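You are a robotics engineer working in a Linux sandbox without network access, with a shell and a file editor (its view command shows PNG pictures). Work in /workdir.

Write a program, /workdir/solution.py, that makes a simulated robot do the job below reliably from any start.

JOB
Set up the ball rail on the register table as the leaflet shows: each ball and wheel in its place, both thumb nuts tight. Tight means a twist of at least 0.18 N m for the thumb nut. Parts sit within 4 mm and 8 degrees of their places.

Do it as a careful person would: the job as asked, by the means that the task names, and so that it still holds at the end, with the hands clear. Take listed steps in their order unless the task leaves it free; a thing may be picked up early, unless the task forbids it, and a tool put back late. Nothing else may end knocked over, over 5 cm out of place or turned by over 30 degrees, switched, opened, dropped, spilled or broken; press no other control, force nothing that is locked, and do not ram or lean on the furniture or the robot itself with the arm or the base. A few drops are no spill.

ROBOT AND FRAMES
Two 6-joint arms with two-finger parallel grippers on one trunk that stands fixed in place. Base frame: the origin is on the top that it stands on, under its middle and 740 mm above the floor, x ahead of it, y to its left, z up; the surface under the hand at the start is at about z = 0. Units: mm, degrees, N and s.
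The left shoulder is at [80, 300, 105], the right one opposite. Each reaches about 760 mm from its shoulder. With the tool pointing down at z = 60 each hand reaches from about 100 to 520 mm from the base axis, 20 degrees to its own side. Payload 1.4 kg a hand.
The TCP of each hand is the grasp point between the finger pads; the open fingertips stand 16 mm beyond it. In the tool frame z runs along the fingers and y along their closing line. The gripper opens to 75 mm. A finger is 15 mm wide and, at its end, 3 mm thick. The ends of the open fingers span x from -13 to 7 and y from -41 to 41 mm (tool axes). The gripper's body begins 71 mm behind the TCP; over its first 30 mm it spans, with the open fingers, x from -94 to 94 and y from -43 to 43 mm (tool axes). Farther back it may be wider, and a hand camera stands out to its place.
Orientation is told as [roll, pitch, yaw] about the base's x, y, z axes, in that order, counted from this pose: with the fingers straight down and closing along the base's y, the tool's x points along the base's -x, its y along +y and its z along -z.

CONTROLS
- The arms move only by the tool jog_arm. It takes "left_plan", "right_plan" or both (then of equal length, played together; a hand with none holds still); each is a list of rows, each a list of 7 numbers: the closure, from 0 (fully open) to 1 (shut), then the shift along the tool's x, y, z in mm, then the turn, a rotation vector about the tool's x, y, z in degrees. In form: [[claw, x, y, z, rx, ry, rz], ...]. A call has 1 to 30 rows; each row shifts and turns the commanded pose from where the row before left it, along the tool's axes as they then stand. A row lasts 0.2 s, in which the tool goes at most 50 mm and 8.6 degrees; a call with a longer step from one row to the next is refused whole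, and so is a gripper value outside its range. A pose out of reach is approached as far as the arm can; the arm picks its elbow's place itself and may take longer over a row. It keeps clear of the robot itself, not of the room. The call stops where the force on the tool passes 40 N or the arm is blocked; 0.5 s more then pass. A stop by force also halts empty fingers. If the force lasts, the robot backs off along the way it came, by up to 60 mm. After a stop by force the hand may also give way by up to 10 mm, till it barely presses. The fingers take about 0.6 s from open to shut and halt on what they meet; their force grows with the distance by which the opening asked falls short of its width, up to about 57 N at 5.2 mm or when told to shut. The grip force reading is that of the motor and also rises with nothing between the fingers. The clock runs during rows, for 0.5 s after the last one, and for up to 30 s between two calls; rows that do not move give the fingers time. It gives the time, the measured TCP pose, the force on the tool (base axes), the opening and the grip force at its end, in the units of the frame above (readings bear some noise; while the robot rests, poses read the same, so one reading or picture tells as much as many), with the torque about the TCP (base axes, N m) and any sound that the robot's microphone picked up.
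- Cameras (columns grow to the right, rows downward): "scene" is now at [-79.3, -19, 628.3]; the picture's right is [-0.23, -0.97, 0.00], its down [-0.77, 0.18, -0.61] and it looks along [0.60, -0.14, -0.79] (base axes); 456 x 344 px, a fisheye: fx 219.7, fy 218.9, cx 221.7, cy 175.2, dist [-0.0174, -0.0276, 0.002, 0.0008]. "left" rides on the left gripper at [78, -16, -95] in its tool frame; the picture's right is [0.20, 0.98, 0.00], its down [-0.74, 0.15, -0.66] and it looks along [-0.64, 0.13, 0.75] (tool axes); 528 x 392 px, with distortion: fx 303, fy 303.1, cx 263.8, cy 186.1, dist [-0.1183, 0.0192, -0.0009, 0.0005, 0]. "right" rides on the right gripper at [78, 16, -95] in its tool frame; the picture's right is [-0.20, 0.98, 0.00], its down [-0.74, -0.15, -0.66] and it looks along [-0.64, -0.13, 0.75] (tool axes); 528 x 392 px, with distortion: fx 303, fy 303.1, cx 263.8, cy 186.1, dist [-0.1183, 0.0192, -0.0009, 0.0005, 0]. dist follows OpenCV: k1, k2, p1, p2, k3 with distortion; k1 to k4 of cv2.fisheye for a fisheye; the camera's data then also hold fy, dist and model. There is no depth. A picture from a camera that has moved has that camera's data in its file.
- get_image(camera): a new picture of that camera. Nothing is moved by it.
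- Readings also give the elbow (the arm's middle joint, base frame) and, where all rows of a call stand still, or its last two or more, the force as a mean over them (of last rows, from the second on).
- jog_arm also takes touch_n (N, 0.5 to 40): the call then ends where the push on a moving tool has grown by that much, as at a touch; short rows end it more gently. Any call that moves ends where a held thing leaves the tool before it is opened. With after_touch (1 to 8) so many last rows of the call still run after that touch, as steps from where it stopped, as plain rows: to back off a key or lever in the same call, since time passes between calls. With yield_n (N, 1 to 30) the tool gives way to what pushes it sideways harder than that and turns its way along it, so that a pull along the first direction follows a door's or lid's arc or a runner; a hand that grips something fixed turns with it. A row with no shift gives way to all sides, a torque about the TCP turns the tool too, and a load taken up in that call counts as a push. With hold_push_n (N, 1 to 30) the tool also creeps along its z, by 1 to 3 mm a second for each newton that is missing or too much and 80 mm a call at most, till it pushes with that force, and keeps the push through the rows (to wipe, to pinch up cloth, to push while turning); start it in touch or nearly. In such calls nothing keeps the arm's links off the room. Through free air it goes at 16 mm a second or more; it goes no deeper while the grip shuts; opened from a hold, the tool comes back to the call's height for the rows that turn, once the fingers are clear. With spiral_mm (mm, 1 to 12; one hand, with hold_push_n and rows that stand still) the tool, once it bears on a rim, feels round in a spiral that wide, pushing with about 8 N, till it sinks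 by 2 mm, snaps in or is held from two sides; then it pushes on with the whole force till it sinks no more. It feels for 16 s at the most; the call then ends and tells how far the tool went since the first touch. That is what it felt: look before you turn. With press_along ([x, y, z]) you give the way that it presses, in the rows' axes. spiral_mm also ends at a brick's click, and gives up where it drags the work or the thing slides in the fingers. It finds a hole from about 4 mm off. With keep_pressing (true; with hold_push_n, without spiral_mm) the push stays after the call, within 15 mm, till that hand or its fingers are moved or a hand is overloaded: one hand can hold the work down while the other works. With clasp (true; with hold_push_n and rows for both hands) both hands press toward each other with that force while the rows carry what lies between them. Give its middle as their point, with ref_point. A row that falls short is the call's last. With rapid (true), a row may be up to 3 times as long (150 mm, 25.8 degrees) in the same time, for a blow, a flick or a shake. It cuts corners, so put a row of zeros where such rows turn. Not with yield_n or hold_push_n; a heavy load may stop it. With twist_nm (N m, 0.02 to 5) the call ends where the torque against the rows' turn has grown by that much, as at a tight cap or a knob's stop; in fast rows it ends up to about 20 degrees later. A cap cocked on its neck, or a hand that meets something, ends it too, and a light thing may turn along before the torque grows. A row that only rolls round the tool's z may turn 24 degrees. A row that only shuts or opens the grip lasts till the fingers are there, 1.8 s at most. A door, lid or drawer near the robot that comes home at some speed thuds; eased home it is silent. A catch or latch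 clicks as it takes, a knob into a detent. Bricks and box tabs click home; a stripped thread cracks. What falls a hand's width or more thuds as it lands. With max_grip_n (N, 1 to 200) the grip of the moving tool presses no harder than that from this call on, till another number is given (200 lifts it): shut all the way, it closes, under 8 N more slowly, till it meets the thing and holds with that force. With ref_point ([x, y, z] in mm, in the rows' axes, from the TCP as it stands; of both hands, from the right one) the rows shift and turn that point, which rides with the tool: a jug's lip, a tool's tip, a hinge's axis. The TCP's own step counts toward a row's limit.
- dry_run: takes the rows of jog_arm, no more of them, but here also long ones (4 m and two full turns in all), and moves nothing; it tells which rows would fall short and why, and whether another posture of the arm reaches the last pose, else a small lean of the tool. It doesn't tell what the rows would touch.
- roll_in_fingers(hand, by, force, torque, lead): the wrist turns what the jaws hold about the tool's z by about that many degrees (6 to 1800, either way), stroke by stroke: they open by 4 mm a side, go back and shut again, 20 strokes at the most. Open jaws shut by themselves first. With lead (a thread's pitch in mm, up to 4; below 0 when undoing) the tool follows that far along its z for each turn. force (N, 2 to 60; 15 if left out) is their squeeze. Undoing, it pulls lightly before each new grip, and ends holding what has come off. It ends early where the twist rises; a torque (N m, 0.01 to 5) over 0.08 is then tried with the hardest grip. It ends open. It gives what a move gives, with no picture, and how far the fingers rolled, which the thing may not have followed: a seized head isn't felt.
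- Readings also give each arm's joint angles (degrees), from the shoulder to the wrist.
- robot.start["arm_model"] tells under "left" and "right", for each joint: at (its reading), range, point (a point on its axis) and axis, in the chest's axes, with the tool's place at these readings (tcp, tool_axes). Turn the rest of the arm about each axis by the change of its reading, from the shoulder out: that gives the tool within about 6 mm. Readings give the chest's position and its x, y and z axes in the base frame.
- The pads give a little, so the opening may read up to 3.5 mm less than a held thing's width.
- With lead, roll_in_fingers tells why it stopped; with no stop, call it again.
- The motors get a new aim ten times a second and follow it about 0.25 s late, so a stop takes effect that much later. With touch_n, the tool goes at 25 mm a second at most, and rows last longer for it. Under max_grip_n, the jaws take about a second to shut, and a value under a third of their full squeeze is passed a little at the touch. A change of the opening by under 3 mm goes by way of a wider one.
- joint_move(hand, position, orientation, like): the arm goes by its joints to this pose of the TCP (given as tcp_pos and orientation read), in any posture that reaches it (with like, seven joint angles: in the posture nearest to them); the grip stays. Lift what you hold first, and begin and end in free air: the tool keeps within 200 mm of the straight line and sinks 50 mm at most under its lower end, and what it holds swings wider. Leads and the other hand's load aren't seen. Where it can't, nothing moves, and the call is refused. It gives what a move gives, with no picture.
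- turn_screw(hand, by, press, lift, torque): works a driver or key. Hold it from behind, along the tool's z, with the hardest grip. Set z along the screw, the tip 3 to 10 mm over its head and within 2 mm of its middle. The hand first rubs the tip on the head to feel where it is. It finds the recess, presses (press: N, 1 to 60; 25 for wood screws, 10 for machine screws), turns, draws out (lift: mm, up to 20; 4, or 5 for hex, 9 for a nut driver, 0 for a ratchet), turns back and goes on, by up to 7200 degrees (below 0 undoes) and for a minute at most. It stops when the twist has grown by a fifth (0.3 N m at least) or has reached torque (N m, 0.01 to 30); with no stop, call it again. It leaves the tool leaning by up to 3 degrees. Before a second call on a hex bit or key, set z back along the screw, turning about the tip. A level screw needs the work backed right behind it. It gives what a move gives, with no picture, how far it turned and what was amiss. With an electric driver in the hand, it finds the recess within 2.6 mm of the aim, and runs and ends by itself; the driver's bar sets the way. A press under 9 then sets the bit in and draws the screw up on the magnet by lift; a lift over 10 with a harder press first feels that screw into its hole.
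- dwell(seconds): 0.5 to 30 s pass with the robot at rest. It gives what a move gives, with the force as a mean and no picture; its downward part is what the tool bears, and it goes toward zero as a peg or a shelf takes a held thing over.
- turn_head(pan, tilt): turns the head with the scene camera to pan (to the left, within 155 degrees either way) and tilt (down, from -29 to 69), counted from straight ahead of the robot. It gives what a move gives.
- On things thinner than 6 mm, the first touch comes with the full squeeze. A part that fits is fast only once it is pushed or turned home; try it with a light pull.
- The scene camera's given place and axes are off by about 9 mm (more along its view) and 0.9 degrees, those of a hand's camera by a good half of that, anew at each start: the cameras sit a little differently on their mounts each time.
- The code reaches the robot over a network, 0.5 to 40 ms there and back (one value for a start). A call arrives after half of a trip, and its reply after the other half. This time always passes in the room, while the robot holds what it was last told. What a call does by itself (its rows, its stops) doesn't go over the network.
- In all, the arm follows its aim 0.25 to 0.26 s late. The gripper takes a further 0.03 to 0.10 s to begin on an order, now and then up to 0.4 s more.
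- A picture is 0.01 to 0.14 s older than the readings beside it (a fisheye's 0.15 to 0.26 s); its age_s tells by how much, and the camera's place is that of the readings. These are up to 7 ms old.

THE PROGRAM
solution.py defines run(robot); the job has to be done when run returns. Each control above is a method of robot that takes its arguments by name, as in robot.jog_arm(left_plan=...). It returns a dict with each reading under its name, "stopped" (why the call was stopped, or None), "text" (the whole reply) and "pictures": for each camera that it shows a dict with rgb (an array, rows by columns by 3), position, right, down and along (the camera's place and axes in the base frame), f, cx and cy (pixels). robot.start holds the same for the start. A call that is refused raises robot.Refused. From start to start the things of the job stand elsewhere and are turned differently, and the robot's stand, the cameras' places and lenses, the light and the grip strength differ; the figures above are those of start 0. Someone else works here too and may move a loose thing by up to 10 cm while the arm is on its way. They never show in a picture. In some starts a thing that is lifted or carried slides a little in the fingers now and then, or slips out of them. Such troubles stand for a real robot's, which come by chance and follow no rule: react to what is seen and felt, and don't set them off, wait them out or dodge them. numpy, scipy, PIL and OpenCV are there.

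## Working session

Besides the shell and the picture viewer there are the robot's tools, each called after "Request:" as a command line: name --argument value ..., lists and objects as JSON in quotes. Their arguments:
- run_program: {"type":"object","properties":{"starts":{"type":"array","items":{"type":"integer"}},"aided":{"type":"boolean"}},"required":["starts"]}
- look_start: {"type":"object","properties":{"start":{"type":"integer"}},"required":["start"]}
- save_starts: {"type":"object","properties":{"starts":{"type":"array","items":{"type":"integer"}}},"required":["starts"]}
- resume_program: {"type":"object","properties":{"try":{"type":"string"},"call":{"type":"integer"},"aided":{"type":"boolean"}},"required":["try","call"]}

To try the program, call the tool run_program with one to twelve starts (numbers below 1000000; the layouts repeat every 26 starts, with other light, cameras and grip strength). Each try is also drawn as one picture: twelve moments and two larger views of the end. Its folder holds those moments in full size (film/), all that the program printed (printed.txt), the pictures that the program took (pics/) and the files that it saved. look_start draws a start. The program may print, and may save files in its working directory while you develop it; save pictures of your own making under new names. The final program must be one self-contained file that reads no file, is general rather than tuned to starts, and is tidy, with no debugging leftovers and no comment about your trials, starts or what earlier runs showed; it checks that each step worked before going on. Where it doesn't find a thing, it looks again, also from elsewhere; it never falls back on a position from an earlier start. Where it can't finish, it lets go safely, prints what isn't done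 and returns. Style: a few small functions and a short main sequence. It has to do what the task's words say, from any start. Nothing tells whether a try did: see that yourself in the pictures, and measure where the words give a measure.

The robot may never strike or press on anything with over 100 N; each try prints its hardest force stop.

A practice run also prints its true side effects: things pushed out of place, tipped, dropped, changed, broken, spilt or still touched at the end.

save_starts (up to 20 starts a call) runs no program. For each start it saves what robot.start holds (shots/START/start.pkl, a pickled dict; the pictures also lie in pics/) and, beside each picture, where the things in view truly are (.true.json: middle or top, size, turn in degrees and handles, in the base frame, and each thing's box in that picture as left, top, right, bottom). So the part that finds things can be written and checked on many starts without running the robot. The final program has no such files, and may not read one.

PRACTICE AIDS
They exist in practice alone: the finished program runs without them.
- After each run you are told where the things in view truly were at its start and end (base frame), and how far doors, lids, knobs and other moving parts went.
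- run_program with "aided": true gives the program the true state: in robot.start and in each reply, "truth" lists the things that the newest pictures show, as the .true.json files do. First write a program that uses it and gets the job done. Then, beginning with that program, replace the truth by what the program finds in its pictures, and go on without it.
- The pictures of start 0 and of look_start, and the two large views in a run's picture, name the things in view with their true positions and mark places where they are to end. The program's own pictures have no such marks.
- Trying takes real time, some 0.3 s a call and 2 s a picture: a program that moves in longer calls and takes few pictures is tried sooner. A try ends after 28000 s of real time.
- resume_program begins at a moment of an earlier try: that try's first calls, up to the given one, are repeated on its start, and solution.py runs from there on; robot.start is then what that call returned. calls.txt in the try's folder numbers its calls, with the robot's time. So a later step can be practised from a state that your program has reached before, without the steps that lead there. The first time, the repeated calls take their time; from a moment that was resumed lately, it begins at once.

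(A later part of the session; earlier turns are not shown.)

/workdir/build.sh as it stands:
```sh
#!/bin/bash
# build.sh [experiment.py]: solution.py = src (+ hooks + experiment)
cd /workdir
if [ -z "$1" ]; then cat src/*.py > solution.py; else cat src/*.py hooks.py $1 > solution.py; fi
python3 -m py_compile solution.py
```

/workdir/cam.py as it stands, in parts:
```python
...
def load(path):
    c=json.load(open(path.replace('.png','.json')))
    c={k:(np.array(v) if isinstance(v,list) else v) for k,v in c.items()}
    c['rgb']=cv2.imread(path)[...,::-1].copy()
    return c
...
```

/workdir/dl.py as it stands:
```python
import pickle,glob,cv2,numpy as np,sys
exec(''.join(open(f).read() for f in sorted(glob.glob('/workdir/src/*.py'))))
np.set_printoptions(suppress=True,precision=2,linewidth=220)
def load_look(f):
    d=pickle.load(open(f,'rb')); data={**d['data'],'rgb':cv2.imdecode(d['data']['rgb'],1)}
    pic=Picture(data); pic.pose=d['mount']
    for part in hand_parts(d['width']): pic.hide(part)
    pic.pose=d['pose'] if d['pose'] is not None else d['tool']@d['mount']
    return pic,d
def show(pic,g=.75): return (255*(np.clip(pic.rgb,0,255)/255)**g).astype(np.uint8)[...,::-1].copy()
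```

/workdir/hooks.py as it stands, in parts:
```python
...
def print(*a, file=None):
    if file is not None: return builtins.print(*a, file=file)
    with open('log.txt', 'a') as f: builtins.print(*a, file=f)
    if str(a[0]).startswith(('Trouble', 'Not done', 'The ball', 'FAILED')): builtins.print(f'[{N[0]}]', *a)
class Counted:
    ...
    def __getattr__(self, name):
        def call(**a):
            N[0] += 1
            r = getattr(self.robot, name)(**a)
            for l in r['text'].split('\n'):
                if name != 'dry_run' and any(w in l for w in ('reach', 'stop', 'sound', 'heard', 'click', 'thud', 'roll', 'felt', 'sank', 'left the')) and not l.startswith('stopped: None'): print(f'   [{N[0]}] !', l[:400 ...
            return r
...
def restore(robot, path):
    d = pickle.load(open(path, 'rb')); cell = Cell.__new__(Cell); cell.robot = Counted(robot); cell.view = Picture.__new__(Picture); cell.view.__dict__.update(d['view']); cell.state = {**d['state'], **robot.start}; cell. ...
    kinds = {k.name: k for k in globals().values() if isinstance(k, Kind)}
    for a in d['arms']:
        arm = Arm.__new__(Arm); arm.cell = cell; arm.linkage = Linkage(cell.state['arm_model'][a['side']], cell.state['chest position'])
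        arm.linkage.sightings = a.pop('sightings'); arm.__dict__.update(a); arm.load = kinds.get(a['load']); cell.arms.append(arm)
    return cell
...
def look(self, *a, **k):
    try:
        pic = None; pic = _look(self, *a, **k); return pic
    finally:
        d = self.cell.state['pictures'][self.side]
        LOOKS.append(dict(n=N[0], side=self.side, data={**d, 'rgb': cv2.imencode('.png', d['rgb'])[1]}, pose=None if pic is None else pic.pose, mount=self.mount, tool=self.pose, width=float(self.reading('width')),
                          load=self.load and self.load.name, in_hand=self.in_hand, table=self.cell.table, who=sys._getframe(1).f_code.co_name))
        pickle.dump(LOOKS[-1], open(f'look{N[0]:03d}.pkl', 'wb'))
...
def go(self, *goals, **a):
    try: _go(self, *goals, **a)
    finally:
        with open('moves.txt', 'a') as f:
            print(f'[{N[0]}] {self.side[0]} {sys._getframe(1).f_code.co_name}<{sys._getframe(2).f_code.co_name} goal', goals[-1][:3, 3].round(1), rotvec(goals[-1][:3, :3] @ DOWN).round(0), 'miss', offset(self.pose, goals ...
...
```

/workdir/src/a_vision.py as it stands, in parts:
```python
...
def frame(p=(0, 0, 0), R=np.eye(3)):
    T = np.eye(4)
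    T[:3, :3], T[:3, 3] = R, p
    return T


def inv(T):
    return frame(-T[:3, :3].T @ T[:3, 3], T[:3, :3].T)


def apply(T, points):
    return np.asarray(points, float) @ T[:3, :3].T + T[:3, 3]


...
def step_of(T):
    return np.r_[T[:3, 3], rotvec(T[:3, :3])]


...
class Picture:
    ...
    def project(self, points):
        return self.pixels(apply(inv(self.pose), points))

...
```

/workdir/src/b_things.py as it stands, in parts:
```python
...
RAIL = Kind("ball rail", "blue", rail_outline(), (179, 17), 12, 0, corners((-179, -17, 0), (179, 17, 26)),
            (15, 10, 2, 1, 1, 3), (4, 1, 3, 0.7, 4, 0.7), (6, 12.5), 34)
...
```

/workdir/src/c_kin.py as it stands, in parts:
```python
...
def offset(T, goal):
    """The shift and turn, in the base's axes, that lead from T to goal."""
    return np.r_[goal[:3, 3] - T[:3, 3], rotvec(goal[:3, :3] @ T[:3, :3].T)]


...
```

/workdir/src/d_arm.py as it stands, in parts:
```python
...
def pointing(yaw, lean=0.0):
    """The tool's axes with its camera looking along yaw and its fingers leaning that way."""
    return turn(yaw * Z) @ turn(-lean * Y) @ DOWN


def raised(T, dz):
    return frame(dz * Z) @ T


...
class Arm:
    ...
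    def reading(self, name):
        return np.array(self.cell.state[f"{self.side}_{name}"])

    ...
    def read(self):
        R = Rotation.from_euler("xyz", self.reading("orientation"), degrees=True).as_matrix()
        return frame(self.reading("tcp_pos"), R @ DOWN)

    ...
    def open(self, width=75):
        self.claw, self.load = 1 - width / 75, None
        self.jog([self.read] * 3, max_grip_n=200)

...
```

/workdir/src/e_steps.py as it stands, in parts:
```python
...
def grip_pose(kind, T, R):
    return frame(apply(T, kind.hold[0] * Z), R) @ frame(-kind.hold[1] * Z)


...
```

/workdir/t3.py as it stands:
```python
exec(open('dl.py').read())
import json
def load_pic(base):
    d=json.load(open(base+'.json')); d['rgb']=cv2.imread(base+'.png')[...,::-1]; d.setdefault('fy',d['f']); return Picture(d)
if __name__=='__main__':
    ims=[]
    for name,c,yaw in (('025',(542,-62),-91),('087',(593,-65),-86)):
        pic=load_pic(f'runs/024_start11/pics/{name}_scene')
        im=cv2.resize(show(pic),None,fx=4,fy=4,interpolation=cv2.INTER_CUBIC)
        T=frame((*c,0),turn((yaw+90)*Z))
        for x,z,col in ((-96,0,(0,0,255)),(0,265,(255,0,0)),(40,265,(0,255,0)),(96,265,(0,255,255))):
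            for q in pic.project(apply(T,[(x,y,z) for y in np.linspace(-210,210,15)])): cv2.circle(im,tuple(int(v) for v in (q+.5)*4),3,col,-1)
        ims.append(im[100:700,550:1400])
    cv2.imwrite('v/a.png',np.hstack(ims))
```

```bash
cd /workdir; grep -v "fit calibrate\|fit sight" runs/029_start29/log.txt | head -60 | cut -c1-190; sed -n '/^\[2[2-9]\]/,/^\[9[0-9]\]/p' runs/029_start29/moves.txt | cut -c1-190
```

```text
#### checkpoint 1 call 21 t=27.8 real=46
   [23] fit examine_blue n=1224 share 0.64 step [-20.66  -0.13   0.15  -0.65   0.19   0.06]
   [23] fit examine_blue n=1224 share 0.55 step [ 0.06  0.07  0.26 -0.12 -0.39  0.16]
   [23] fit examine_blue n=1224 share 0.61 step [ 0.07 -0.12 -0.28 -0.13 -0.36  0.15]
   [25] fit examine_blue n=1224 share 0.74 step [-20.19   0.05   0.14  -0.89  -0.79   0.23]
   [25] fit examine_blue n=1224 share 0.69 step [ 0.07 -0.13 -0.09 -0.5  -0.14  0.02]
   [25] fit examine_blue n=1224 share 0.66 step [ 0.14 -0.22 -0.5  -0.48 -0.29  0.08]
   [26] choose_grip ('right', 'ball rail', array([ 223.81, -379.95,    0.14]), 'lean 1 roll 26')
   [29] fit pick_blue n=1224 share 0.80 step [-1.4   1.47  1.57  0.03  0.69  0.4 ]
   [29] fit pick_blue n=1224 share 0.66 step [-0.06  0.    0.07 -0.05  0.07 -0.01]
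   [29] fit pick_blue n=1224 share 0.70 step [-0.05  0.01  0.09  0.02  0.11  0.01]
   [37] fit held_blue n=1224 share 0.59 step [  2.14   0.11  -2.29  -0.26 -14.88   0.18]
   [38] ! stops so far: 1, the hardest at 51 N
   [38] ! stopped in row 4 (right hand): the force on the tool passed its limit at 51 N (the readings are from after the stop); the commanded pose is now the measured one
Trouble: the right arm was stopped in row 4 (right hand): the force on the tool passed its limit at 51 N (the readings are from after the stop); the commanded pose is now the measured one
   [39] ! stops so far: 1, the hardest at 51 N
   [40] fit held_blue n=1224 share 0.53 step [  1.14  -0.32  -8.62  -0.12 -11.96   0.25]
   [41] ! stops so far: 1, the hardest at 51 N
   [42] ! stops so far: 1, the hardest at 51 N
   [43] ! stops so far: 1, the hardest at 51 N
   [44] ! stops so far: 1, the hardest at 51 N
   [45] ! stops so far: 1, the hardest at 51 N
   [46] ! stops so far: 1, the hardest at 51 N
   [47] ! stops so far: 1, the hardest at 51 N
   [48] ! stops so far: 1, the hardest at 51 N
   [49] ! stops so far: 1, the hardest at 51 N
   [51] ! stops so far: 1, the hardest at 51 N
   [52] fit in_place_blue n=1224 share 0.08 step [ 2.71  4.76  0.43 -0.05 -0.29  0.19]
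   [52] fit in_place_blue n=1224 share 0.08 step [-0.88  0.44  0.97 -0.09 -0.09  0.09]
   [52] fit in_place_blue n=1224 share 0.08 step [-0.22  0.28  0.57 -0.01 -0.26  0.01]
   [52] in_place ('ball rail', False)
   [53] ! stops so far: 1, the hardest at 51 N
   [54] fit examine_blue n=1224 share 0.76 step [-22.38  -2.02   0.5   -0.73  -0.38   1.31]
   [54] fit examine_blue n=1224 share 0.60 step [-0.05  0.01  0.08  0.    0.26 -0.13]
   [54] fit examine_blue n=1224 share 0.65 step [-0.09  0.14  0.28  0.15  0.09 -0.08]
   [55] choose_grip ('right', 'ball rail', array([ 223.62, -378.02,    0.5 ]), 'lean 1 roll 27')
   [56] ! stops so far: 1, the hardest at 51 N
   [57] ! stops so far: 1, the hardest at 51 N
   [58] fit pick_blue n=1224 share 0.79 step [-1.48  0.16  0.68  0.55  0.14 -0.09]
   [58] fit pick_blue n=1224 share 0.66 step [-0.03  0.03 -0.01  0.51  0.04 -0.03]
   [58] fit pick_blue n=1224 share 0.68 step [ 0.02  0.05 -0.1   0.38  0.08 -0.04]
   [59] ! stops so far: 1, the hardest at 51 N
   [60] ! stops so far: 1, the hardest at 51 N
   [61] ! stops so far: 1, the hardest at 51 N
   [62] ! stops so far: 1, the hardest at 51 N
   [63] ! stops so far: 1, the hardest at 51 N
   [64] ! stops so far: 1, the hardest at 51 N
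   [65] ! stops so far: 1, the hardest at 51 N
   [66] fit held_blue n=1224 share 0.59 step [  2.44   0.08  -1.81  -0.24 -15.1    0.21]
   [67] ! stops so far: 1, the hardest at 51 N
   [68] fit held_blue n=1224 share 0.52 step [ 1.36 -0.3  -3.15 -0.16 -8.39 -0.57]
   [69] ! stops so far: 1, the hardest at 51 N
   [70] fit held_blue n=1224 share 0.52 step [ 0.42  0.19  0.88 -0.18 -2.03  0.54]
   [71] ! right hand out of reach, approached as far as the arm can: row 11 (row 11: joint 4 at its end (1 is at the shoulder); short by 27.0 mm and 2.0 degrees)
   [71] ! stops so far: 1, the hardest at 51 N
   [72] ! right hand out of reach, approached as far as the arm can: row 2 (row 2: joint 4 at its end (1 is at the shoulder); short by 11.0 mm and 1.0 degrees)
   [72] ! stops so far: 1, the hardest at 51 N
   [73] ! right hand out of reach, approached as far as the arm can: row 2 (row 2: joint 4 at its end (1 is at the shoulder); short by 23.0 mm and 2.0 degrees)
   [73] ! stops so far: 1, the hardest at 51 N
   [74] fit held_blue n=1224 share 0.47 step [-0.37 -0.28 -0.93  0.05  0.86 -0.31]
[22] r travel<look_at goal [ 248.9 -359.9  100. ] [  0.   0. -18.] miss [ 1.  -0.7 -0.3 -0.2 -0.3  0.3] F [4.6 0.2 1.3] w 74.9
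[24] r travel<look_at goal [ 221.6 -379.3  100. ] [  0.   0. -26.] miss [-1.8  1.  -0.   0.1  0.2  0.3] F [ 3.8 -1.6  1.7] w 74.9
[27] r travel<pick goal [ 223.1 -379.1   53.6] [-1. -1.  0.] miss [ 1.2  0.4 -0.4 -0.1  0.3  0. ] F [ 0.7 -0.9  0.5] w 33.8
[30] r move<pick goal [ 222.3 -377.9   40.2] [-1. -0.  1.] miss [-0.3 -0.8 -0.8 -0.2  0.2 -0.1] F [ 1.8 -0.2  1.1] w 47.8
[31] r move<pick goal [ 222.4 -378.2   20.2] [-1. -0.  1.] miss [-1.1 -0.1 -0.2  0.3  0.  -0.1] F [-0.9  0.3 -0.2] w 47.8
[33] r move<pick goal [ 223.  -378.3   44. ] [-1. -0.  1.] miss [ 0.9 -0.4  7.5 -0.4 -0.   0.1] F [-0.9  0.8 -5.3] w 33.8
[34] r settle<move goal [ 223.  -378.3   44. ] [-1. -0.  1.] miss [-0.8 -0.8 -0.5 -0.1  0.2  0.1] F [-1.5  0.8 -5.9] w 33.8
[35] r move<carry goal [ 223.9 -377.7   70.3] [-0. -0.  1.] miss [ 0.1  0.3  5.   0.1 -0.4  0.1] F [ -3.2   0.6 -11.3] w 33.8
[36] r settle<move goal [ 223.9 -377.7   70.3] [-0. -0.  1.] miss [ 0.4  0.1  3.4  0.1 -0.6  0.1] F [  0.3   0.8 -13.7] w 33.8
[38] r carry<put_bar goal [ 293.8 -395.1  100.3] [-0. 15.  0.] miss [ 58.4 -13.4  26.6  -3.3  -7.9  -0.1] F [-0.6 -0.2 -3. ] w 33.4
[39] r move<carry goal [ 232.6 -380.5   72.3] [-0. 15.  1.] miss [ 0.1 -0.9 -2.2 -0.6 -0.4  0.2] F [ 1.6 -1.6 -1. ] w 33.4
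[41] r move<set_down goal [ 231.  -377.8   44.4] [-1. 27.  0.] miss [-2.8  0.6  2.   0.3  1.6  0.1] F [-1.   0.3 -2.1] w 33.4
[42] r settle<move goal [ 231.  -377.8   44.4] [-1. 27.  0.] miss [-2.8  0.8  3.2  0.1  0.7  0.1] F [-1.1  0.2 -1.7] w 33.4
[43] r move<set_down goal [ 231.  -377.8   28.4] [-1. 27.  0.] miss [ 3.  -0.4 -4.8 -0.1 -0.6 -0.1] F [ 0.1 -0.1 -1.1] w 33.4
[44] r settle<move goal [ 231.  -377.8   28.4] [-1. 27.  0.] miss [ 3.2 -0.7 -2.8 -0.1 -0.9 -0.2] F [ 0.  -1.   0.3] w 33.4
[46] r move<let_go goal [ 244.  -376.3   62.3] [-1. 28.  0.] miss [ 0.7  0.7  0.   0.2 -0.3  0. ] F [-1.9 -0.1 -0.6] w 44.4
[48] r travel<park goal [ 290. -370.  115.] [0. 0. 0.] miss [-1.6 -0.   1.   0.  -0.2  0.1] F [ 4.9 -0.8  1.6] w 74.9
[51] r travel<look_at goal [233.4 -56.3 100. ] [ 0.  0. 55.] miss [ 0.7  1.3 -2.9 -0.1  0.1  0. ] F [-2.1 -4.6 -2.4] w 74.9
[53] r travel<look_at goal [ 242.9 -358.   100. ] [  0.   0. -18.] miss [ 1.3 -1.2  2.  -0.  -0.1 -0.4] F [ 0.3 -0.4  0.2] w 74.9
[56] r travel<pick goal [ 223.3 -377.3   54. ] [-1. -0.  1.] miss [-0.3  0.1 -1.6  0.   0.4  0.3] F [-0.8  2.2  0.9] w 34.1
[59] r move<pick goal [ 222.  -377.8   39.7] [-0. -0.  1.] miss [-1.6 -0.  -0.6  0.2  0.3  0.2] F [ 0.  -0.3  0.6] w 48.0
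[60] r move<pick goal [ 222.1 -377.8   19.7] [-0. -0.  1.] miss [-0.3  0.3 -0.9 -0.2 -0.1  0.2] F [-0.3  1.4 -0.1] w 48.0
[62] r move<pick goal [ 222.6 -378.1   44.6] [ 0. -0.  1.] miss [ 1.7 -0.7  8.9 -0.2 -0.2 -0. ] F [-1.7  0.6 -5.9] w 33.8
[63] r settle<move goal [ 222.6 -378.1   44.6] [ 0. -0.  1.] miss [-1.6  0.   0.4 -0.3  0.1  0.1] F [-1.8  0.3 -7. ] w 33.8
[64] r move<carry goal [ 224.3 -378.1   71.4] [ 0. -0.  1.] miss [ 0.6  0.5  5.4  0.3 -0.4  0.4] F [ -3.2  -0.6 -11.6] w 33.8
[65] r settle<move goal [ 224.3 -378.1   71.4] [ 0. -0.  1.] miss [ 0.4  0.3  3.5  0.  -0.7  0.3] F [ -6.1  -0.2 -17.2] w 33.8
[67] r carry<put_bar goal [ 293.7 -395.2  101. ] [ 0. 15.  1.] miss [ -5.2  -0.6 -11.7  -0.    1.9  -0.6] F [-4.6  1.2 -4.2] w 33.8
[69] r carry<put_bar goal [ 263.  -390.   103.5] [-11.  22.  58.] miss [ 2.6 -4.4 -0.9 -1.2 -0.5  0.5] F [-1.   0.2 -2.9] w 33.8
[71] r carry<put_bar goal [245.3 -33.8 102.4] [-19.  21.  88.] miss [-0.8 93.9  9.4 -0.9  0.1  7.7] F [-2.5 -2.9 -2.8] w 33.8
[72] r move<lower goal [245.3 -33.8  76.4] [-19.  21.  88.] miss [  0.   87.9 -14.7  -1.    0.4   7.4] F [-0.2 -0.7 -2.9] w 33.8
[73] r settle<move goal [245.3 -33.8  76.4] [-19.  21.  88.] miss [ -0.1  77.1 -11.3  -0.9   0.2   6.6] F [-0.7 -1.  -2.6] w 33.8
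[75] r settle<lower goal [245.  -33.8  77.5] [-19.  20.  89.] miss [ 0.5 65.6 -6.  -0.1  0.2  5.6] F [-0.7 -0.8 -3.1] w 33.8
[76] r move<carry goal [244.5 -99.4 103.5] [-18.  21.  83.] miss [ 0.3  0.2 19.7  0.   0.2 -0.1] F [ 0.6 -0.8 -2.1] w 33.8
[77] r settle<move goal [244.5 -99.4 103.5] [-18.  21.  83.] miss [ 0.5  0.4 19.5 -0.2  0.2 -0.2] F [ 0.   0.8 -3.8] w 33.8
[79] r carry<set_down goal [ 263.4 -390.   103.6] [-11.  23.  54.] miss [-1.4  2.4 -7.3 -0.2  0.7  0.2] F [-2.1  0.2 -2.8] w 33.8
[81] r carry<set_down goal [ 295.9 -394.9  103.4] [ 1. 24.  1.] miss [  7.2   0.5  -0.4   1.1   1.2 -17.1] F [-1.1 -0.1 -2.5] w 33.8
[83] r carry<set_down goal [ 228.2 -377.9   75.2] [ 1. 25.  2.] miss [ 1.4  2.1 -4.8  0.3 -0.9 -0.4] F [ 1.5  0.3 -1.5] w 33.8
[85] r move<set_down goal [ 227.9 -377.7   39.8] [ 1. 24.  2.] miss [  7.8   0.3 -14.4   0.3  -1.8  -0.3] F [ 5.5 -0.2  6.1] w 33.8
[86] r settle<move goal [ 227.9 -377.7   39.8] [ 1. 24.  2.] miss [  6.6   0.7 -12.8   0.3  -1.5  -0.2] F [ 0.2  0.2 14.8] w 33.8
[87] r move<set_down goal [ 227.9 -377.7   23.8] [ 1. 24.  2.] miss [  7.8  -0.5 -26.3   0.5  -3.1  -0.4] F [11.2 -2.3 30.2] w 33.8
[88] r settle<move goal [ 227.9 -377.7   23.8] [ 1. 24.  2.] miss [ 11.2   0.9 -31.9   0.9  -4.4  -0.7] F [0.1 1.2 2.6] w 33.8
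[89] r move<carry goal [ 215.  -379.1   75.6] [ 1. 24.  2.] miss [-4.4 -0.8  9.6 -0.4  0.7  0.4] F [ 7.1 -0.1 -0.2] w 33.8
[90] r settle<move goal [ 215.  -379.1   75.6] [ 1. 24.  2.] miss [-3.5 -0.2  5.9 -0.2  1.4  0.3] F [ 2.3  1.  -3.6] w 33.8
```

View /workdir/runs/029_start29/film.png

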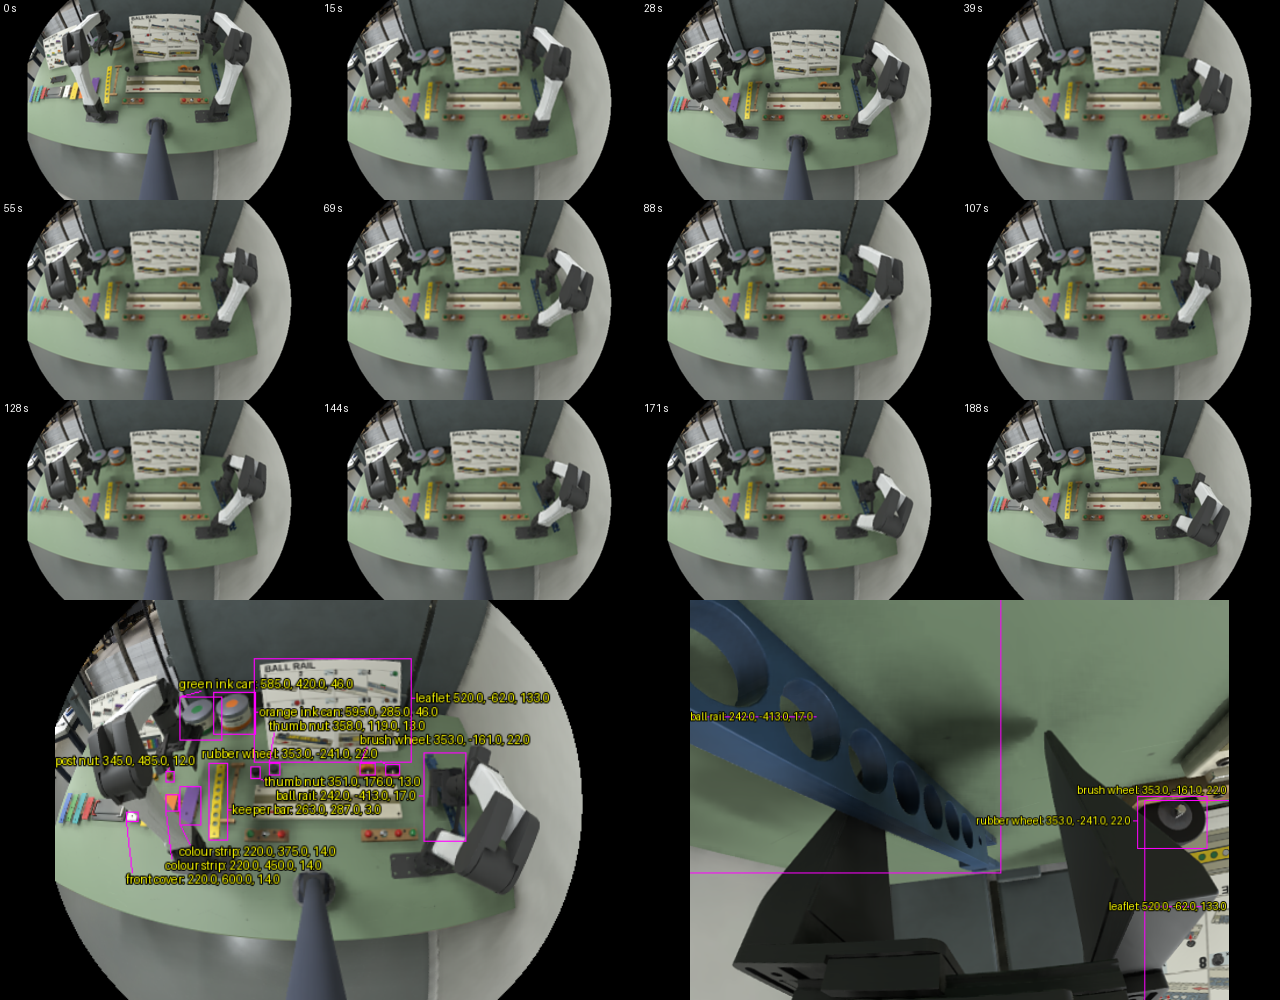

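```bash
cd /workdir && ls runs/029_start29/film runs/029_start29/pics/*scene.png; python3 - <<'E'
import cv2,glob,numpy as np
fs=sorted(glob.glob('runs/029_start29/film/*'))
ims=[]
for f in [fs[2],fs[3],fs[4],fs[5]]:
    im=cv2.imread(f); print(f,im.shape); h,w=im.shape[:2]
    c=im[int(h*.3):int(h*.8),int(w*.6):int(w*.95)]
    c=(255*(c/255)**.6).astype(np.uint8)
    ims.append(cv2.resize(c,(400,430),interpolation=cv2.INTER_CUBIC))
cv2.imwrite('v/a.png',np.hstack(ims))
E
for r in runs/02[3-9]_start*; do f=$r/log.txt; [ -f $f ] || f=$r/printed.txt; g=$(grep -m1 "choose_grip.*ball rail" $f | sed 's/.*array(\[\(.*\)\]).*roll \(.*\).)/\1 roll \2/'); h=$(grep -m1 "held_blue" $f | sed 's/.*step//'); F=$(grep "carry goal\|<carry" $r/moves.txt 2>/dev/null| head -1 | sed 's/.*F //'); echo "${r:5} $g $h $F"; done
```

```text
runs/029_start29/pics/000_scene.png
runs/029_start29/pics/002_scene.png
runs/029_start29/pics/025_scene.png
runs/029_start29/pics/060_scene.png
runs/029_start29/pics/181_scene.png

runs/029_start29/film:
00_0s.png
01_15s.png
02_28s.png
03_39s.png
04_55s.png
05_69s.png
06_88s.png
07_107s.png
08_128s.png
09_144s.png
10_171s.png
11_188s.png
runs/029_start29/film/02_28s.png (400, 640, 3)
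runs/029_start29/film/03_39s.png (400, 640, 3)
runs/029_start29/film/04_55s.png (400, 640, 3)
runs/029_start29/film/05_69s.png (400, 640, 3)
023_start0  279.29, -374.63,    0.35 roll 23  [ 0.   0.7 -3.4] w 33.8
023_start2  357.1 , -417.29,   -0.44 roll 21  [-2.  -0.5 -5.5] w 33.8
024_start11  491.92, -338.87,   -0.99 roll -3  [-6.1  1.4 -4.6] w 33.6
024_start3  222.98, -381.53,    0.4  roll 27  [ -1.3   0.6 -12.1] w 33.7
024_start5  297.18, -422.44,    0.33 roll 43  [ 1.1  0.5 -2.5] w 33.8
024_start7  430.12, -321.95,    0.11 roll -6  [ 0.   0.8 -3. ] w 33.6
025_start11   
026_start14  368.64, -360.7 ,   -0.62 roll 6  [ 0.7 -0.2 -4.1] w 33.6
026_start15   
026_start19  355.56, -349.74,    0.43 roll -7  [ 0.7 -1.  -4.2] w 33.6
026_start37  500.62, -317.96,    0.32 roll -5  [ 7.8 -0.1 -1.4] w 33.7
027_start10  394.94, -351.09,    0.9  roll 16  [ 1.2   0.09  0.05  0.03 -0.03  0.14] [-5.7  0.8 -4.5] w 33.8
027_start12  402.51, -353.17,   -1.58 roll 14  [-0.32  0.12 -0.21  0.12 -0.24  0.  ] [-0.1  0.7 -3.1] w 33.6
027_start13  271.72, -364.05,    0.27 roll 20  [-0.7   0.02 -0.21 -0.03 -0.    0.09] [ 1.6 -0.2 -3. ] w 33.8
027_start15  306.46, -420.36,    0.4  roll 35  [-0.74  0.21 -0.06  0.13 -0.01 -0.11] [ 0.5  0.2 -3.8] w 33.6
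027_start16  343.09, -351.2 ,    0.18 roll 19  [-0.47  0.11 -0.15 -0.14 -0.08 -0.14] [-0.2 -0.1 -2.7] w 33.7
027_start17  380.13, -380.5 ,    3.52 roll 20  [-0.12  0.08 -0.46 -0.34 -0.09 -0.12] [ 4.4 -0.8 -1.8] w 33.7
027_start18  362.26, -340.91,   -0.26 roll 9  [-1.1   0.14  0.48 -0.13 -0.09 -0.13] [ 0.1  0.6 -4.6] w 33.6
027_start4  306.04, -349.14,   -1.41 roll 21  [ 0.09  0.02  0.36 -0.59  0.08 -0.  ] [-4.5  1.9 -4.5] w 33.6
027_start6  313.36, -364.91,    0.39 roll 2  [-0.03  0.02 -0.18 -0.59 -0.06 -0.09] [ 0.6  0.3 -3.7] w 33.7
027_start63  491.99, -325.7 ,    0.55 roll -4  [ 0.67  0.15 -0.57  0.12 -0.12 -0.01] [ 5.7  0.2 -2.1] w 33.6
027_start8  265.78, -361.9 ,    0.66 roll 21  [-0.08  0.17  0.01 -0.08 -0.02 -0.04] [-0.2  0.1 -2.9] w 33.7
027_start9  340.65, -369.91,    0.05 roll 4  [-0.05  0.17  0.46 -0.29  0.03  0.08] [ 0.6  0.3 -3. ] w 33.6
028_start13   
029_start26  312.01, -377.58,   -1.   roll 21  [-0.45  0.1  -0.25 -0.02 -0.16 -0.17] [ 0.5 -0.2 -3.1] w 33.8
029_start27  304.59, -363.11,   -1.08 roll 15  [-0.93  0.15  0.19 -0.05 -0.03 -0.23] [ 3.2 -2.  -2.1] w 33.7
029_start28  351.58, -403.02,    0.45 roll 19  [ 0.39  0.12 -0.65 -0.08 -0.14  0.06] [-1.3  0.5 -3.6] w 33.6
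029_start29  223.81, -379.95,    0.14 roll 26  [  2.14   0.11  -2.29  -0.26 -14.88   0.18] [ -3.2   0.6 -11.3] w 33.8
029_start30  283.45, -369.07,   -0.14 roll 25  [-0.45  0.05  0.32 -0.5   0.04  0.01] [-1.6  1.1 -4.1] w 33.7
029_start31  283.76, -405.11,    0.75 roll 41  [-0.69  0.17  0.09  0.14 -0.19 -0.15] [ 1.2 -1.1 -4.1] w 33.7
029_start32  297.79, -355.78,    1.29 roll 2  [-0.12 -0.04 -0.13 -0.15 -0.13 -0.11] [ 1.6 -0.4 -3.7] w 33.8
029_start33  427.01, -324.77,   -1.46 roll -5  [-0.07  0.2   0.07  0.   -0.06 -0.23] [ 7.1 -2.1 -2.7] w 33.7
029_start34  282.36, -362.17,    0.71 roll 20  [ 0.39  0.01 -0.2  -0.4  -0.06  0.06] [ 0.2  0.9 -3.3] w 33.7
029_start35  344.59, -368.67,   -0.42 roll 2  [-0.73  0.12  0.24 -0.28  0.12  0.02] [ 0.8 -0.1 -3.3] w 33.6
029_start36  377.36, -352.1 ,    1.15 roll 15  [ 0.48  0.04 -0.07 -0.2   0.04 -0.02] [-0.3  0.9 -3.1] w 33.7
029_start38  400.69, -363.81,   -1.39 roll 16  [-1.05  0.22  0.62 -0.23  0.17 -0.15] [-0.6 -0.3 -3.5] w 33.8
```

View /workdir/v/a.png

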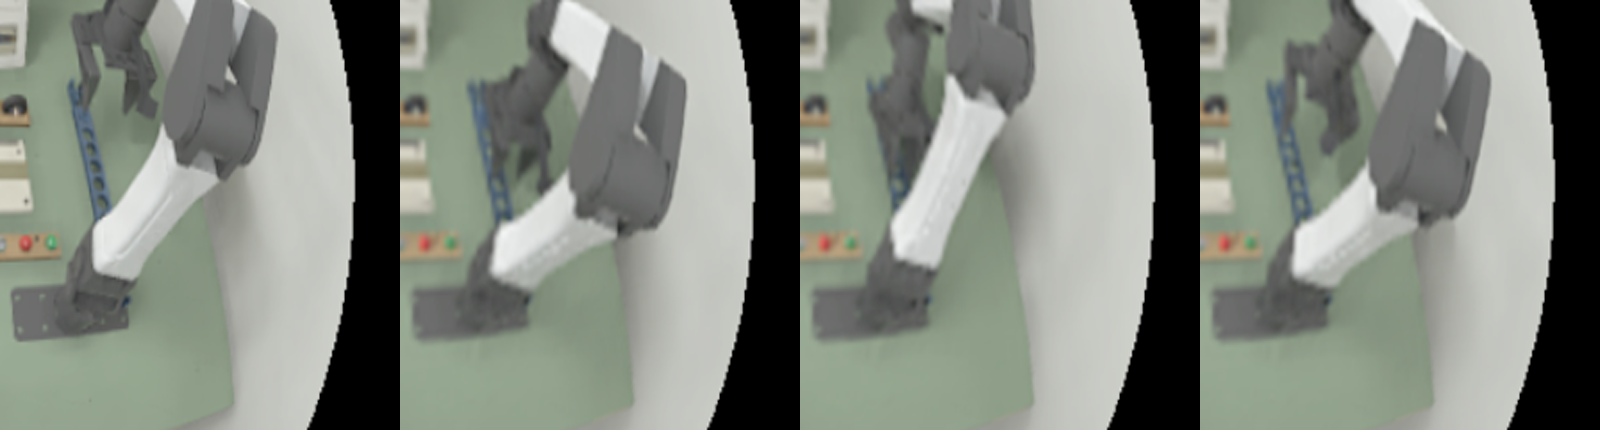

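```bash
cd /workdir && python3 - <<'E'
exec(open('t3.py').read().split("if __name__")[0])
ims=[]
for base in ('runs/029_start29/pics/000_scene','runs/029_start29/pics/025_scene','runs/024_start3/pics/025_scene','runs/029_start29/pics/181_scene'):
    pic=load_pic(base); u,v=pic.project(np.array([80,-350,0.])).astype(int)
    im=(255*(cv2.imread(base+'.png')/255)**.55).astype(np.uint8)
    ims.append(cv2.resize(im[v-35:v+30,u-40:u+25],None,fx=6,fy=6,interpolation=cv2.INTER_CUBIC))
a=np.hstack(ims)
# hand views of the other arm's foot
best=[]
for f in sorted(glob.glob('runs/02[79]_start*/look*.pkl')):
    d=pickle.load(open(f,'rb'))
    if d['pose'] is None: continue
    s=1 if d['side']=='right' else -1
    for sgn in (1,-1):
        q=apply(inv(d['pose']),np.array([60,300*sgn,20.]))
        if q[2]>50 and abs(q[0]/q[2])<.45 and abs(q[1]/q[2])<.5: best.append((q[2],f))
best.sort(); print(best[:8])
ims=[(255*(cv2.imdecode(pickle.load(open(f,'rb'))['data']['rgb'],1)[::-1,::-1,::-1]/255)**.55).astype(np.uint8) for _,f in best[:3]]
b=np.hstack(ims); b=cv2.resize(b,(a.shape[1],int(b.shape[0]*a.shape[1]/b.shape[1])))
cv2.imwrite('v/a.png',np.vstack([a,b]))
E
```

```text
[(np.float64(346.1402622624623), 'runs/029_start36/look485.pkl'), (np.float64(349.47766289138985), 'runs/027_start9/look281.pkl'), (np.float64(376.9069999412202), 'runs/027_start9/look291.pkl'), (np.float64(394.1789092792207), 'runs/027_start8/look373.pkl')]
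```

View /workdir/v/a.png

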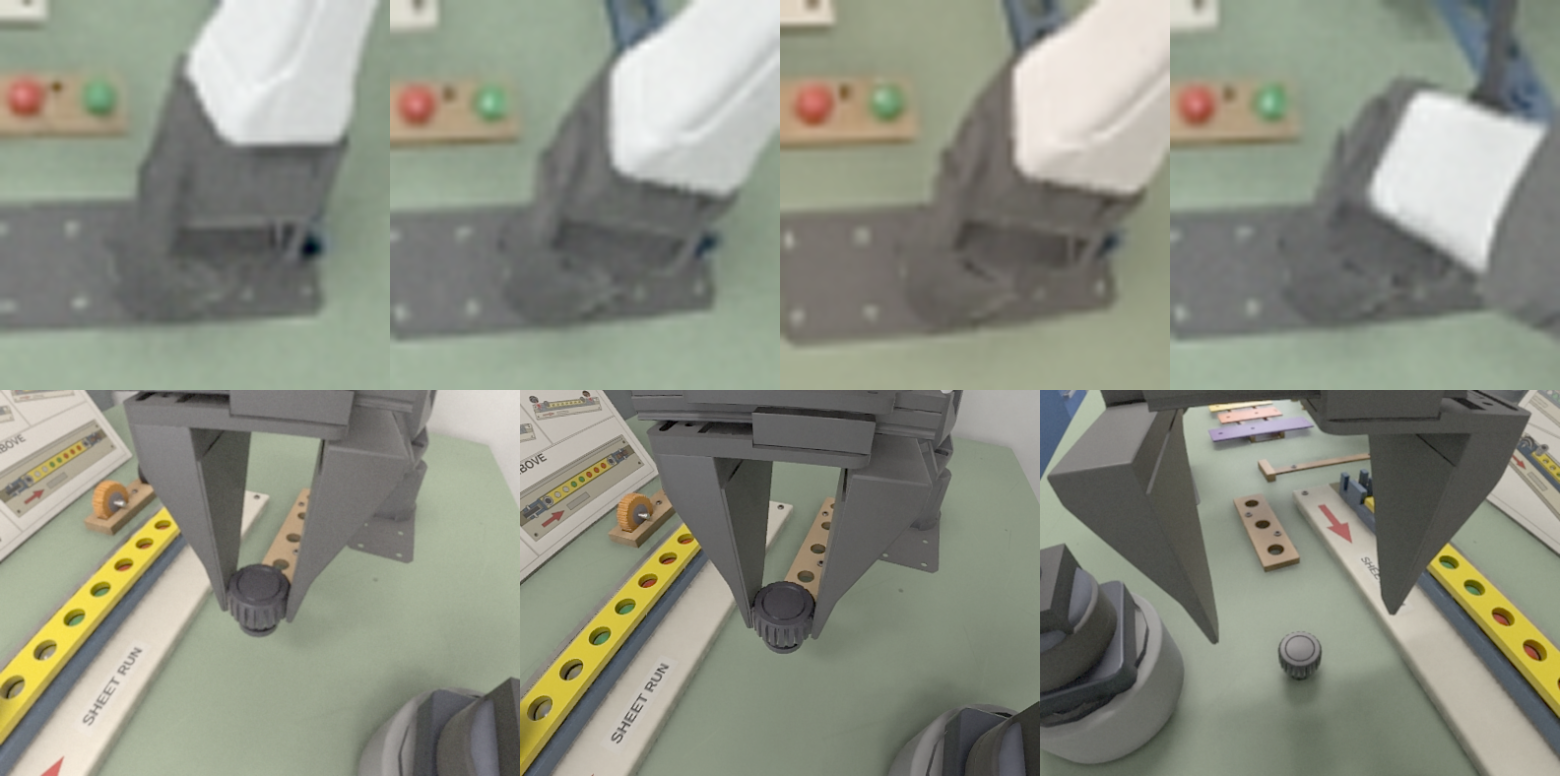

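```bash
cd /workdir && sed -i "s/for w in ('reach', 'stop', 'sound', 'heard', 'click', 'thud', 'roll', 'felt', 'sank', 'left the')) and not l.startswith('stopped: None')/for w in ('reach', 'stop', 'sound', 'heard', 'click', 'thud', 'roll', 'felt', 'sank', 'left the')) and not l.startswith(('stopped: None', 'stops so far'))/" hooks.py && sed -n 28,34p runs/029_start29/calls.txt && cat > x6.py <<'E'

def run(robot):
    cell = restore(robot, '/workdir/runs/029_start29/cp_1.pkl')
    arm = cell.arms[1]; arm.claw = 1.0; arm.load = RAIL
    arm.in_hand = inv(grip_pose(RAIL, np.eye(4), pointing(0)))
    start = arm.pose
    def show(s): builtins.print(s, offset(start, arm.pose).round(1), arm.reading('ft_force'), arm.reading('moment'))
    show('start')
    arm.go(raised(start, 6), pace=3); show('up')
    for x in range(8, 81, 8):
        try: arm.go(frame((x, 0, 6)) @ start, pace=4)
        except Trouble as t: builtins.print(t); break
        show(x)
    arm.look(); builtins.print(step_of(arm.pose @ arm.in_hand))
    for z in (20, 35, 50):
        arm.go(frame((x, 0, z)) @ start, pace=6); show(z)
    arm.look(); builtins.print(step_of(arm.pose @ arm.in_hand))
E
./build.sh x6.py
```

```text
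28 38.9 s jog_arm
29 38.9 s get_image
30 40.0 s jog_arm
31 41.4 s jog_arm
32 43.1 s jog_arm
33 44.2 s jog_arm
34 45.2 s jog_arm
```

Request:
resume_program --try "029_start29" --call 32

```text
start 29: the program ran to its end; ended at 62 s after 16 calls; force stops 0; side effects: rail cage is still touched; picture: runs/030_start29/film.png
truly, at the start (base frame, mm): ball rail middle [233.0, -379.0, 13.0], turned 0.0 degrees; keeper bar middle [263.0, 287.0, 3.0], turned 6.0 degrees; rubber wheel middle [353.0, -241.0, 22.0], turned -90.0 degrees; brush wheel middle [353.0, -161.0, 22.0], turned -90.0 degrees; thumb nut middle [351.0, 176.0, 13.0], turned 178.0 degrees; thumb nut middle [358.0, 119.0, 13.0], turned -148.0 degrees; orange ink can middle [595.0, 285.0, 46.0], turned -80.0 degrees; colour strip middle [220.0, 375.0, 14.0], turned 0.0 degrees; post nut middle [345.0, 485.0, 12.0], turned -180.0 degrees; green ink can middle [585.0, 420.0, 46.0], turned -87.0 degrees; colour strip middle [220.0, 450.0, 14.0], turned 0.0 degrees; leaflet middle [520.0, -62.0, 133.0], turned -84.0 degrees; colour strip middle [220.0, 525.0, 14.0], turned 0.0 degrees; front cover middle [220.0, 600.0, 14.0], turned 0.0 degrees
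truly, at the end (base frame, mm): ball rail middle [313.0, -379.0, 62.0], turned 1.0 degrees; keeper bar middle [263.0, 287.0, 3.0], turned 6.0 degrees; rubber wheel middle [353.0, -241.0, 22.0], turned -90.0 degrees; brush wheel middle [353.0, -161.0, 22.0], turned -90.0 degrees; thumb nut middle [351.0, 176.0, 13.0], turned 178.0 degrees; thumb nut middle [358.0, 119.0, 13.0], turned -148.0 degrees; colour strip middle [220.0, 375.0, 14.0], turned 0.0 degrees; colour strip middle [220.0, 450.0, 14.0], turned 0.0 degrees; post nut middle [345.0, 485.0, 12.0], turned -180.0 degrees; front cover middle [220.0, 600.0, 14.0], turned 0.0 degrees; green ink can middle [585.0, 420.0, 46.0], turned -87.0 degrees; orange ink can middle [595.0, 285.0, 46.0], turned -80.0 degrees; leaflet middle [520.0, -62.0, 133.0], turned -84.0 degrees
start [0. 0. 0. 0. 0. 0.] [1.3 0.8 0.9] [-0.06  0.09  0.03]
up [-1.8  0.   1.5  0.1  0.3 -0. ] [ 0.9 -0.9 -3.7] [-0.04 -0.02 -0.01]
8 [ 7.9 -0.8  7.3 -0.1 -0.1  0.1] [-0.7 -0.3 -3.1] [-0.05 -0.02  0.  ]
16 [15.8  0.   6.1 -0.   0.   0.1] [-1.4  0.7 -2.8] [-0.06  0.01  0.  ]
24 [24.   0.4  6.4 -0.   0.   0.1] [-2.2  0.8 -2.2] [ 0.01 -0.04  0.05]
32 [32.4  0.1  5.6  0.   0.1 -0.4] [-0.3  0.2 -3.2] [ 0.   -0.03  0.06]
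40 [39.7 -0.   5.7  0.2 -0.2 -0. ] [-1.8  0.6 -2. ] [ 0.01 -0.01  0.  ]
48 [50.   0.4  6.2 -0.2  0.1  0.3] [-2.   0.5 -2.3] [ 0.01 -0.06  0.02]
56 [54.8 -0.5  6.4 -0.1 -0.1 -0.1] [-2.  -0.3 -2.4] [-0.01 -0.01  0.06]
64 [63.2 -0.6  6.1  0.  -0.1 -0.1] [-2.   0.1 -2.7] [ 0.   -0.05  0.04]
72 [71.8  0.3  4.8  0.1 -0.1 -0.1] [-1.5 -0.2 -2.3] [ 0.01 -0.03  0.01]
80 [80.5  0.8  6.2  0.1 -0.1 -0. ] [-0.7 -1.  -2.3] [ 0.   -0.02  0.  ]
[ 302.16 -377.76    8.05   -0.5    -0.37    0.38]
20 [80.5  0.1 18.1  0.2  0.5 -0.1] [ 0.  -0.8 -4. ] [-0.03 -0.04 -0.01]
35 [80.5 -0.2 35.3  0.1  0.3  0.2] [ 0.   0.7 -3.6] [ 0.01 -0.02 -0.03]
50 [80.1  0.7 50.  -0.   0.1  0.3] [-0.2  0.3 -2.8] [-0.03 -0.07  0.02]
[ 301.77 -377.9    51.59   -0.67   -0.26    0.73]
```

```bash
cd /workdir && grep -v "fit calibrate\|fit sight\|examine" runs/029_start26/log.txt | sed -n '1,200p' | grep -n "" | sed -n '5,42p' | cut -c1-170; grep -B14 -A12 "Trouble: the right hand does not get" runs/029_start26/log.txt | cut -c1-200;  sed -n '/^\[52[0-9]\]/,/^\[54[0-9]\]/p' runs/029_start26/moves.txt | cut -c1-190
```

```text
5:   [27] fit pick_blue n=1224 share 0.70 step [-0.03  0.02  0.06  0.12  0.08 -0.  ]
6:   [34] fit held_blue n=1224 share 0.68 step [-0.45  0.1  -0.25 -0.02 -0.16 -0.17]
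7:   [36] fit held_blue n=1224 share 0.70 step [ 0.06  0.02 -0.09  0.07 -0.06  0.02]
8:   [38] fit held_blue n=1224 share 0.70 step [ 0.14 -0.03 -0.    0.11 -0.03  0.02]
9:   [42] fit held_blue n=1224 share 0.68 step [ 0.11 -0.03 -0.19  0.33 -0.1  -0.01]
10:   [44] lower [-1.52 -0.47 19.03 -0.55 -0.79 -0.12]
11:   [49] fit in_place_blue n=1224 share 0.39 step [-1.62 -6.15  7.9  -0.96 -0.07 -3.56]
12:   [49] fit in_place_blue n=1224 share 0.33 step [ 0.08  1.26  2.36 -0.15  0.75 -0.39]
13:   [49] fit in_place_blue n=1224 share 0.37 step [ 0.02  0.57  1.1  -0.08 -0.3   0.19]
14:   [49] in_place ('ball rail', False)
15:Trouble: the ball rail is not in its place
16:   [55] fit in_place_blue n=1224 share 0.39 step [-0.76 -6.43  6.91 -1.3   0.2  -3.6 ]
17:   [55] fit in_place_blue n=1224 share 0.32 step [ 0.12  1.08  2.17 -0.5   0.67 -0.35]
18:   [55] fit in_place_blue n=1224 share 0.36 step [-0.01  0.24  0.55 -0.46 -0.02  0.04]
19:   [55] in_place ('ball rail', False)
20:Trouble: no ball rail is to be seen
21:   [142] fit in_place_blue n=1224 share 0.39 step [-0.79 -6.44  7.44 -1.4   0.24 -3.76]
22:   [142] fit in_place_blue n=1224 share 0.33 step [ 0.05  0.94  1.85 -0.45  0.15 -0.07]
23:   [142] fit in_place_blue n=1224 share 0.36 step [-0.08  0.16  0.36 -0.22  0.2  -0.07]
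24:   [142] in_place ('ball rail', False)
25:Trouble: no ball rail is to be seen
26:   [230] fit in_place_blue n=1224 share 0.40 step [-0.94 -6.08  7.79 -1.45  0.28 -3.6 ]
27:   [230] fit in_place_blue n=1224 share 0.33 step [-0.02  0.88  1.85 -0.33  0.29 -0.15]
28:   [230] fit in_place_blue n=1224 share 0.38 step [-0.04  0.38  0.83 -0.3  -0.03  0.03]
29:   [230] in_place ('ball rail', False)
30:   [257] choose_grip ('right', 'ball rail', array([278.87, -37.74,  14.41]), 'lean 1 roll 40')
31:   [260] fit pick_blue n=1224 share 0.81 step [ 0.34 -0.23 -0.06 -0.31 -0.06 -0.13]
32:   [260] fit pick_blue n=1224 share 0.71 step [-0.02 -0.01  0.03 -0.06  0.03 -0.01]
33:   [260] fit pick_blue n=1224 share 0.70 step [-0.06  0.03  0.14  0.01  0.11 -0.02]
34:   [269] fit held_blue n=1224 share 0.63 step [-0.29  0.01  0.14  0.13 -0.07 -0.02]
35:   [271] lower [-0.64  0.19  0.05 -0.07  0.12  0.03]
36:   [275] fit in_place_blue n=1224 share 0.78 step [-0.76  0.12 -0.18  1.1  -0.31  0.42]
37:   [275] fit in_place_blue n=1224 share 0.70 step [ 0.08 -0.02 -0.09  0.18 -0.05  0.03]
38:   [275] fit in_place_blue n=1224 share 0.76 step [-0.01  0.05  0.04  0.32  0.06 -0.03]
39:   [275] in_place ('ball rail', True)
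40:#### checkpoint 2 call 275 t=448.1 real=741
41:   [279] choose_grip ('left', 'steel ball', array([172., 126.,  16.]), 'lean 0 roll 0')
42:   [282] ball pick_steel share 0.69 step [ 0.1  -0.49  0.  ]
   [511] fit held_black n=154 share 0.62 step [-0.42  0.1   1.54  0.1   0.46  0.  ]
   [511] fit sight n=2160 share 0.63 step [-0.01 -0.26 -0.16 -0.07  0.01 -0.26]
   [515] lower [ 0.75 -0.55 -0.09  0.04 -0.58 -0.28]
   [519] fit sight n=2160 share 0.56 step [-0.9   0.03 -0.19  0.01  0.12  0.  ]
   [519] fit in_place_black n=154 share 0.78 step [-0.38 -0.19  0.77  0.52 -0.   -0.  ]
   [519] in_place ('thumb nut', True)
#### checkpoint 8 call 519 t=762.0 real=1234
   [521] fit examine_black n=74 share 0.93 step [ 0.49 -1.67 -0.51  0.31 -0.   -0.24]
   [522] choose_grip ('right', 'rubber wheel', array([ 377.67, -239.51,   21.49]), 'lean 0 roll 79')
   [525] fit sight n=2160 share 0.52 step [-0.24  0.3   0.09  0.04 -0.    0.05]
   [525] fit pick_black n=74 share 0.79 step [ 0.27  0.71 -0.    1.97 -0.    1.85]
   [531] fit held_black n=74 share 0.95 step [-0.22 -0.31  0.43  0.06 -0.    0.1 ]
   [531] fit sight n=2160 share 0.73 step [-1.52  0.58 -0.52  0.06 -0.05 -0.03]
   [535] fit sight n=2160 share 0.58 step [-0.22 -0.24 -0.42 -0.02  0.1   0.03]
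Trouble: the right hand does not get to [279. 124.  69.]
   [538] fit held_black n=74 share 0.72 step [ 1.39  0.06 -0.5   0.01 -0.   -0.03]
   [538] fit sight n=2160 share 0.47 step [-0.73 -0.42  0.13 -0.22  0.1  -0.07]
   [555] fit sight n=2160 share 0.55 step [-0.28 -0.43 -0.12 -0.    0.04 -0.01]
   [555] fit in_place_black n=74 share 0.31 step [-2.11  5.27 -0.14  0.37  0.01  2.81]
   [555] in_place ('rubber wheel', False)
   [558] fit examine_black n=74 share 0.92 step [-0.13 -1.2  -0.48  0.73 -0.    1.22]
   [559] choose_grip ('right', 'rubber wheel', array([ 377.2 , -238.13,   21.52]), 'lean 1 roll 80')
   [562] fit sight n=2160 share 0.48 step [-0.04  0.15 -0.05  0.   -0.08  0.04]
   [562] fit pick_black n=74 share 0.78 step [-1.11 -0.09  0.17  1.63 -0.    1.88]
   [570] fit held_black n=74 share 0.92 step [-0.53 -0.11  0.24  0.09  0.    0.  ]
   [570] fit sight n=2160 share 0.53 step [-0.24  0.12  0.48  0.01  0.01  0.02]
   [574] fit sight n=2160 share 0.60 step [ 0.3   0.41  1.51 -0.03  0.16  0.02]
[520] r travel<look_at goal [ 362.3 -245.6  100. ] [ 0.  0. 10.] miss [ 2.4  0.3 -0.2  0.1  0.1 -0. ] F [-3.7 -0.4 -0.5] w 74.9
[523] r travel<pick goal [ 378.  -239.5   80.5] [ 0.  0. 90.] miss [-1.9 -0.2 -0.9 -0.1 -0.1  0.3] F [-1.5 -1.1 -0.2] w 11.8
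[526] r move<pick goal [ 378.7 -239.2   65.5] [ 2.  2. 92.] miss [ 0.1  1.1 -1.   0.1  0.2  0.1] F [-5.5 -1.6 -1.6] w 25.5
[527] r move<pick goal [ 377.9 -239.2   45.5] [ 2.  2. 92.] miss [-0.9 -0.2 -0.5  0.2  0.2 -0.1] F [ 0.2 -0.9  0.7] w 25.5
[529] r move<pick goal [ 377.9 -238.5   67.8] [ 2.  2. 92.] miss [ 1.2  1.1  2.1  0.1 -0.4  0. ] F [-0.2 -0.1 -1.4] w 13.3
[530] r travel<carry goal [279.  123.9 124.2] [  9. -12.  90.] miss [-0.4 -0.8 -2.7  0.  -0.  -0.4] F [-3.7 -8.3 -5.1] w 13.3
[532] r move<put_wheel goal [278.7 124.1  88.7] [ 8. -8. 90.] miss [-0.9  0.3 -1.1 -0.1  0.4  0.1] F [-0.9 -1.7 -0.5] w 13.3
[533] r move<lower goal [278.7 124.1  69.2] [ 8. -8. 90.] miss [ -1.   -0.5 -15.9  -0.9   0.8   0.1] F [0.8 0.4 6.1] w 13.3
[534] r settle<move goal [278.7 124.1  69.2] [ 8. -8. 90.] miss [ -1.8  -0.2 -13.7  -1.5   1.    0.3] F [-3.3 -7.2  7.2] w 13.3
[536] r settle<lower goal [278.7 124.1  69.2] [ 8. -8. 90.] miss [ -1.2  -1.  -13.6  -1.4   1.    0. ] F [ 0.   0.6 14.9] w 13.3
[537] r travel<carry goal [ 377.6 -242.2  124.1] [10. -6. 91.] miss [ 2.1 -3.4 27.   3.7 -3.  -0.4] F [ 0.   0.4 -2.1] w 13.3
[539] r move<set_down goal [ 377.7 -243.6   58.7] [10. -6. 91.] miss [-1.1  1.  -2.5  0.1  0.1  0.2] F [5.  1.5 0.5] w 13.3
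[540] r settle<move goal [ 377.7 -243.6   58.7] [10. -6. 91.] miss [-0.3 -0.  -0.   0.1  0.1  0.1] F [ 2.  -0.4 -0.4] w 13.3
```

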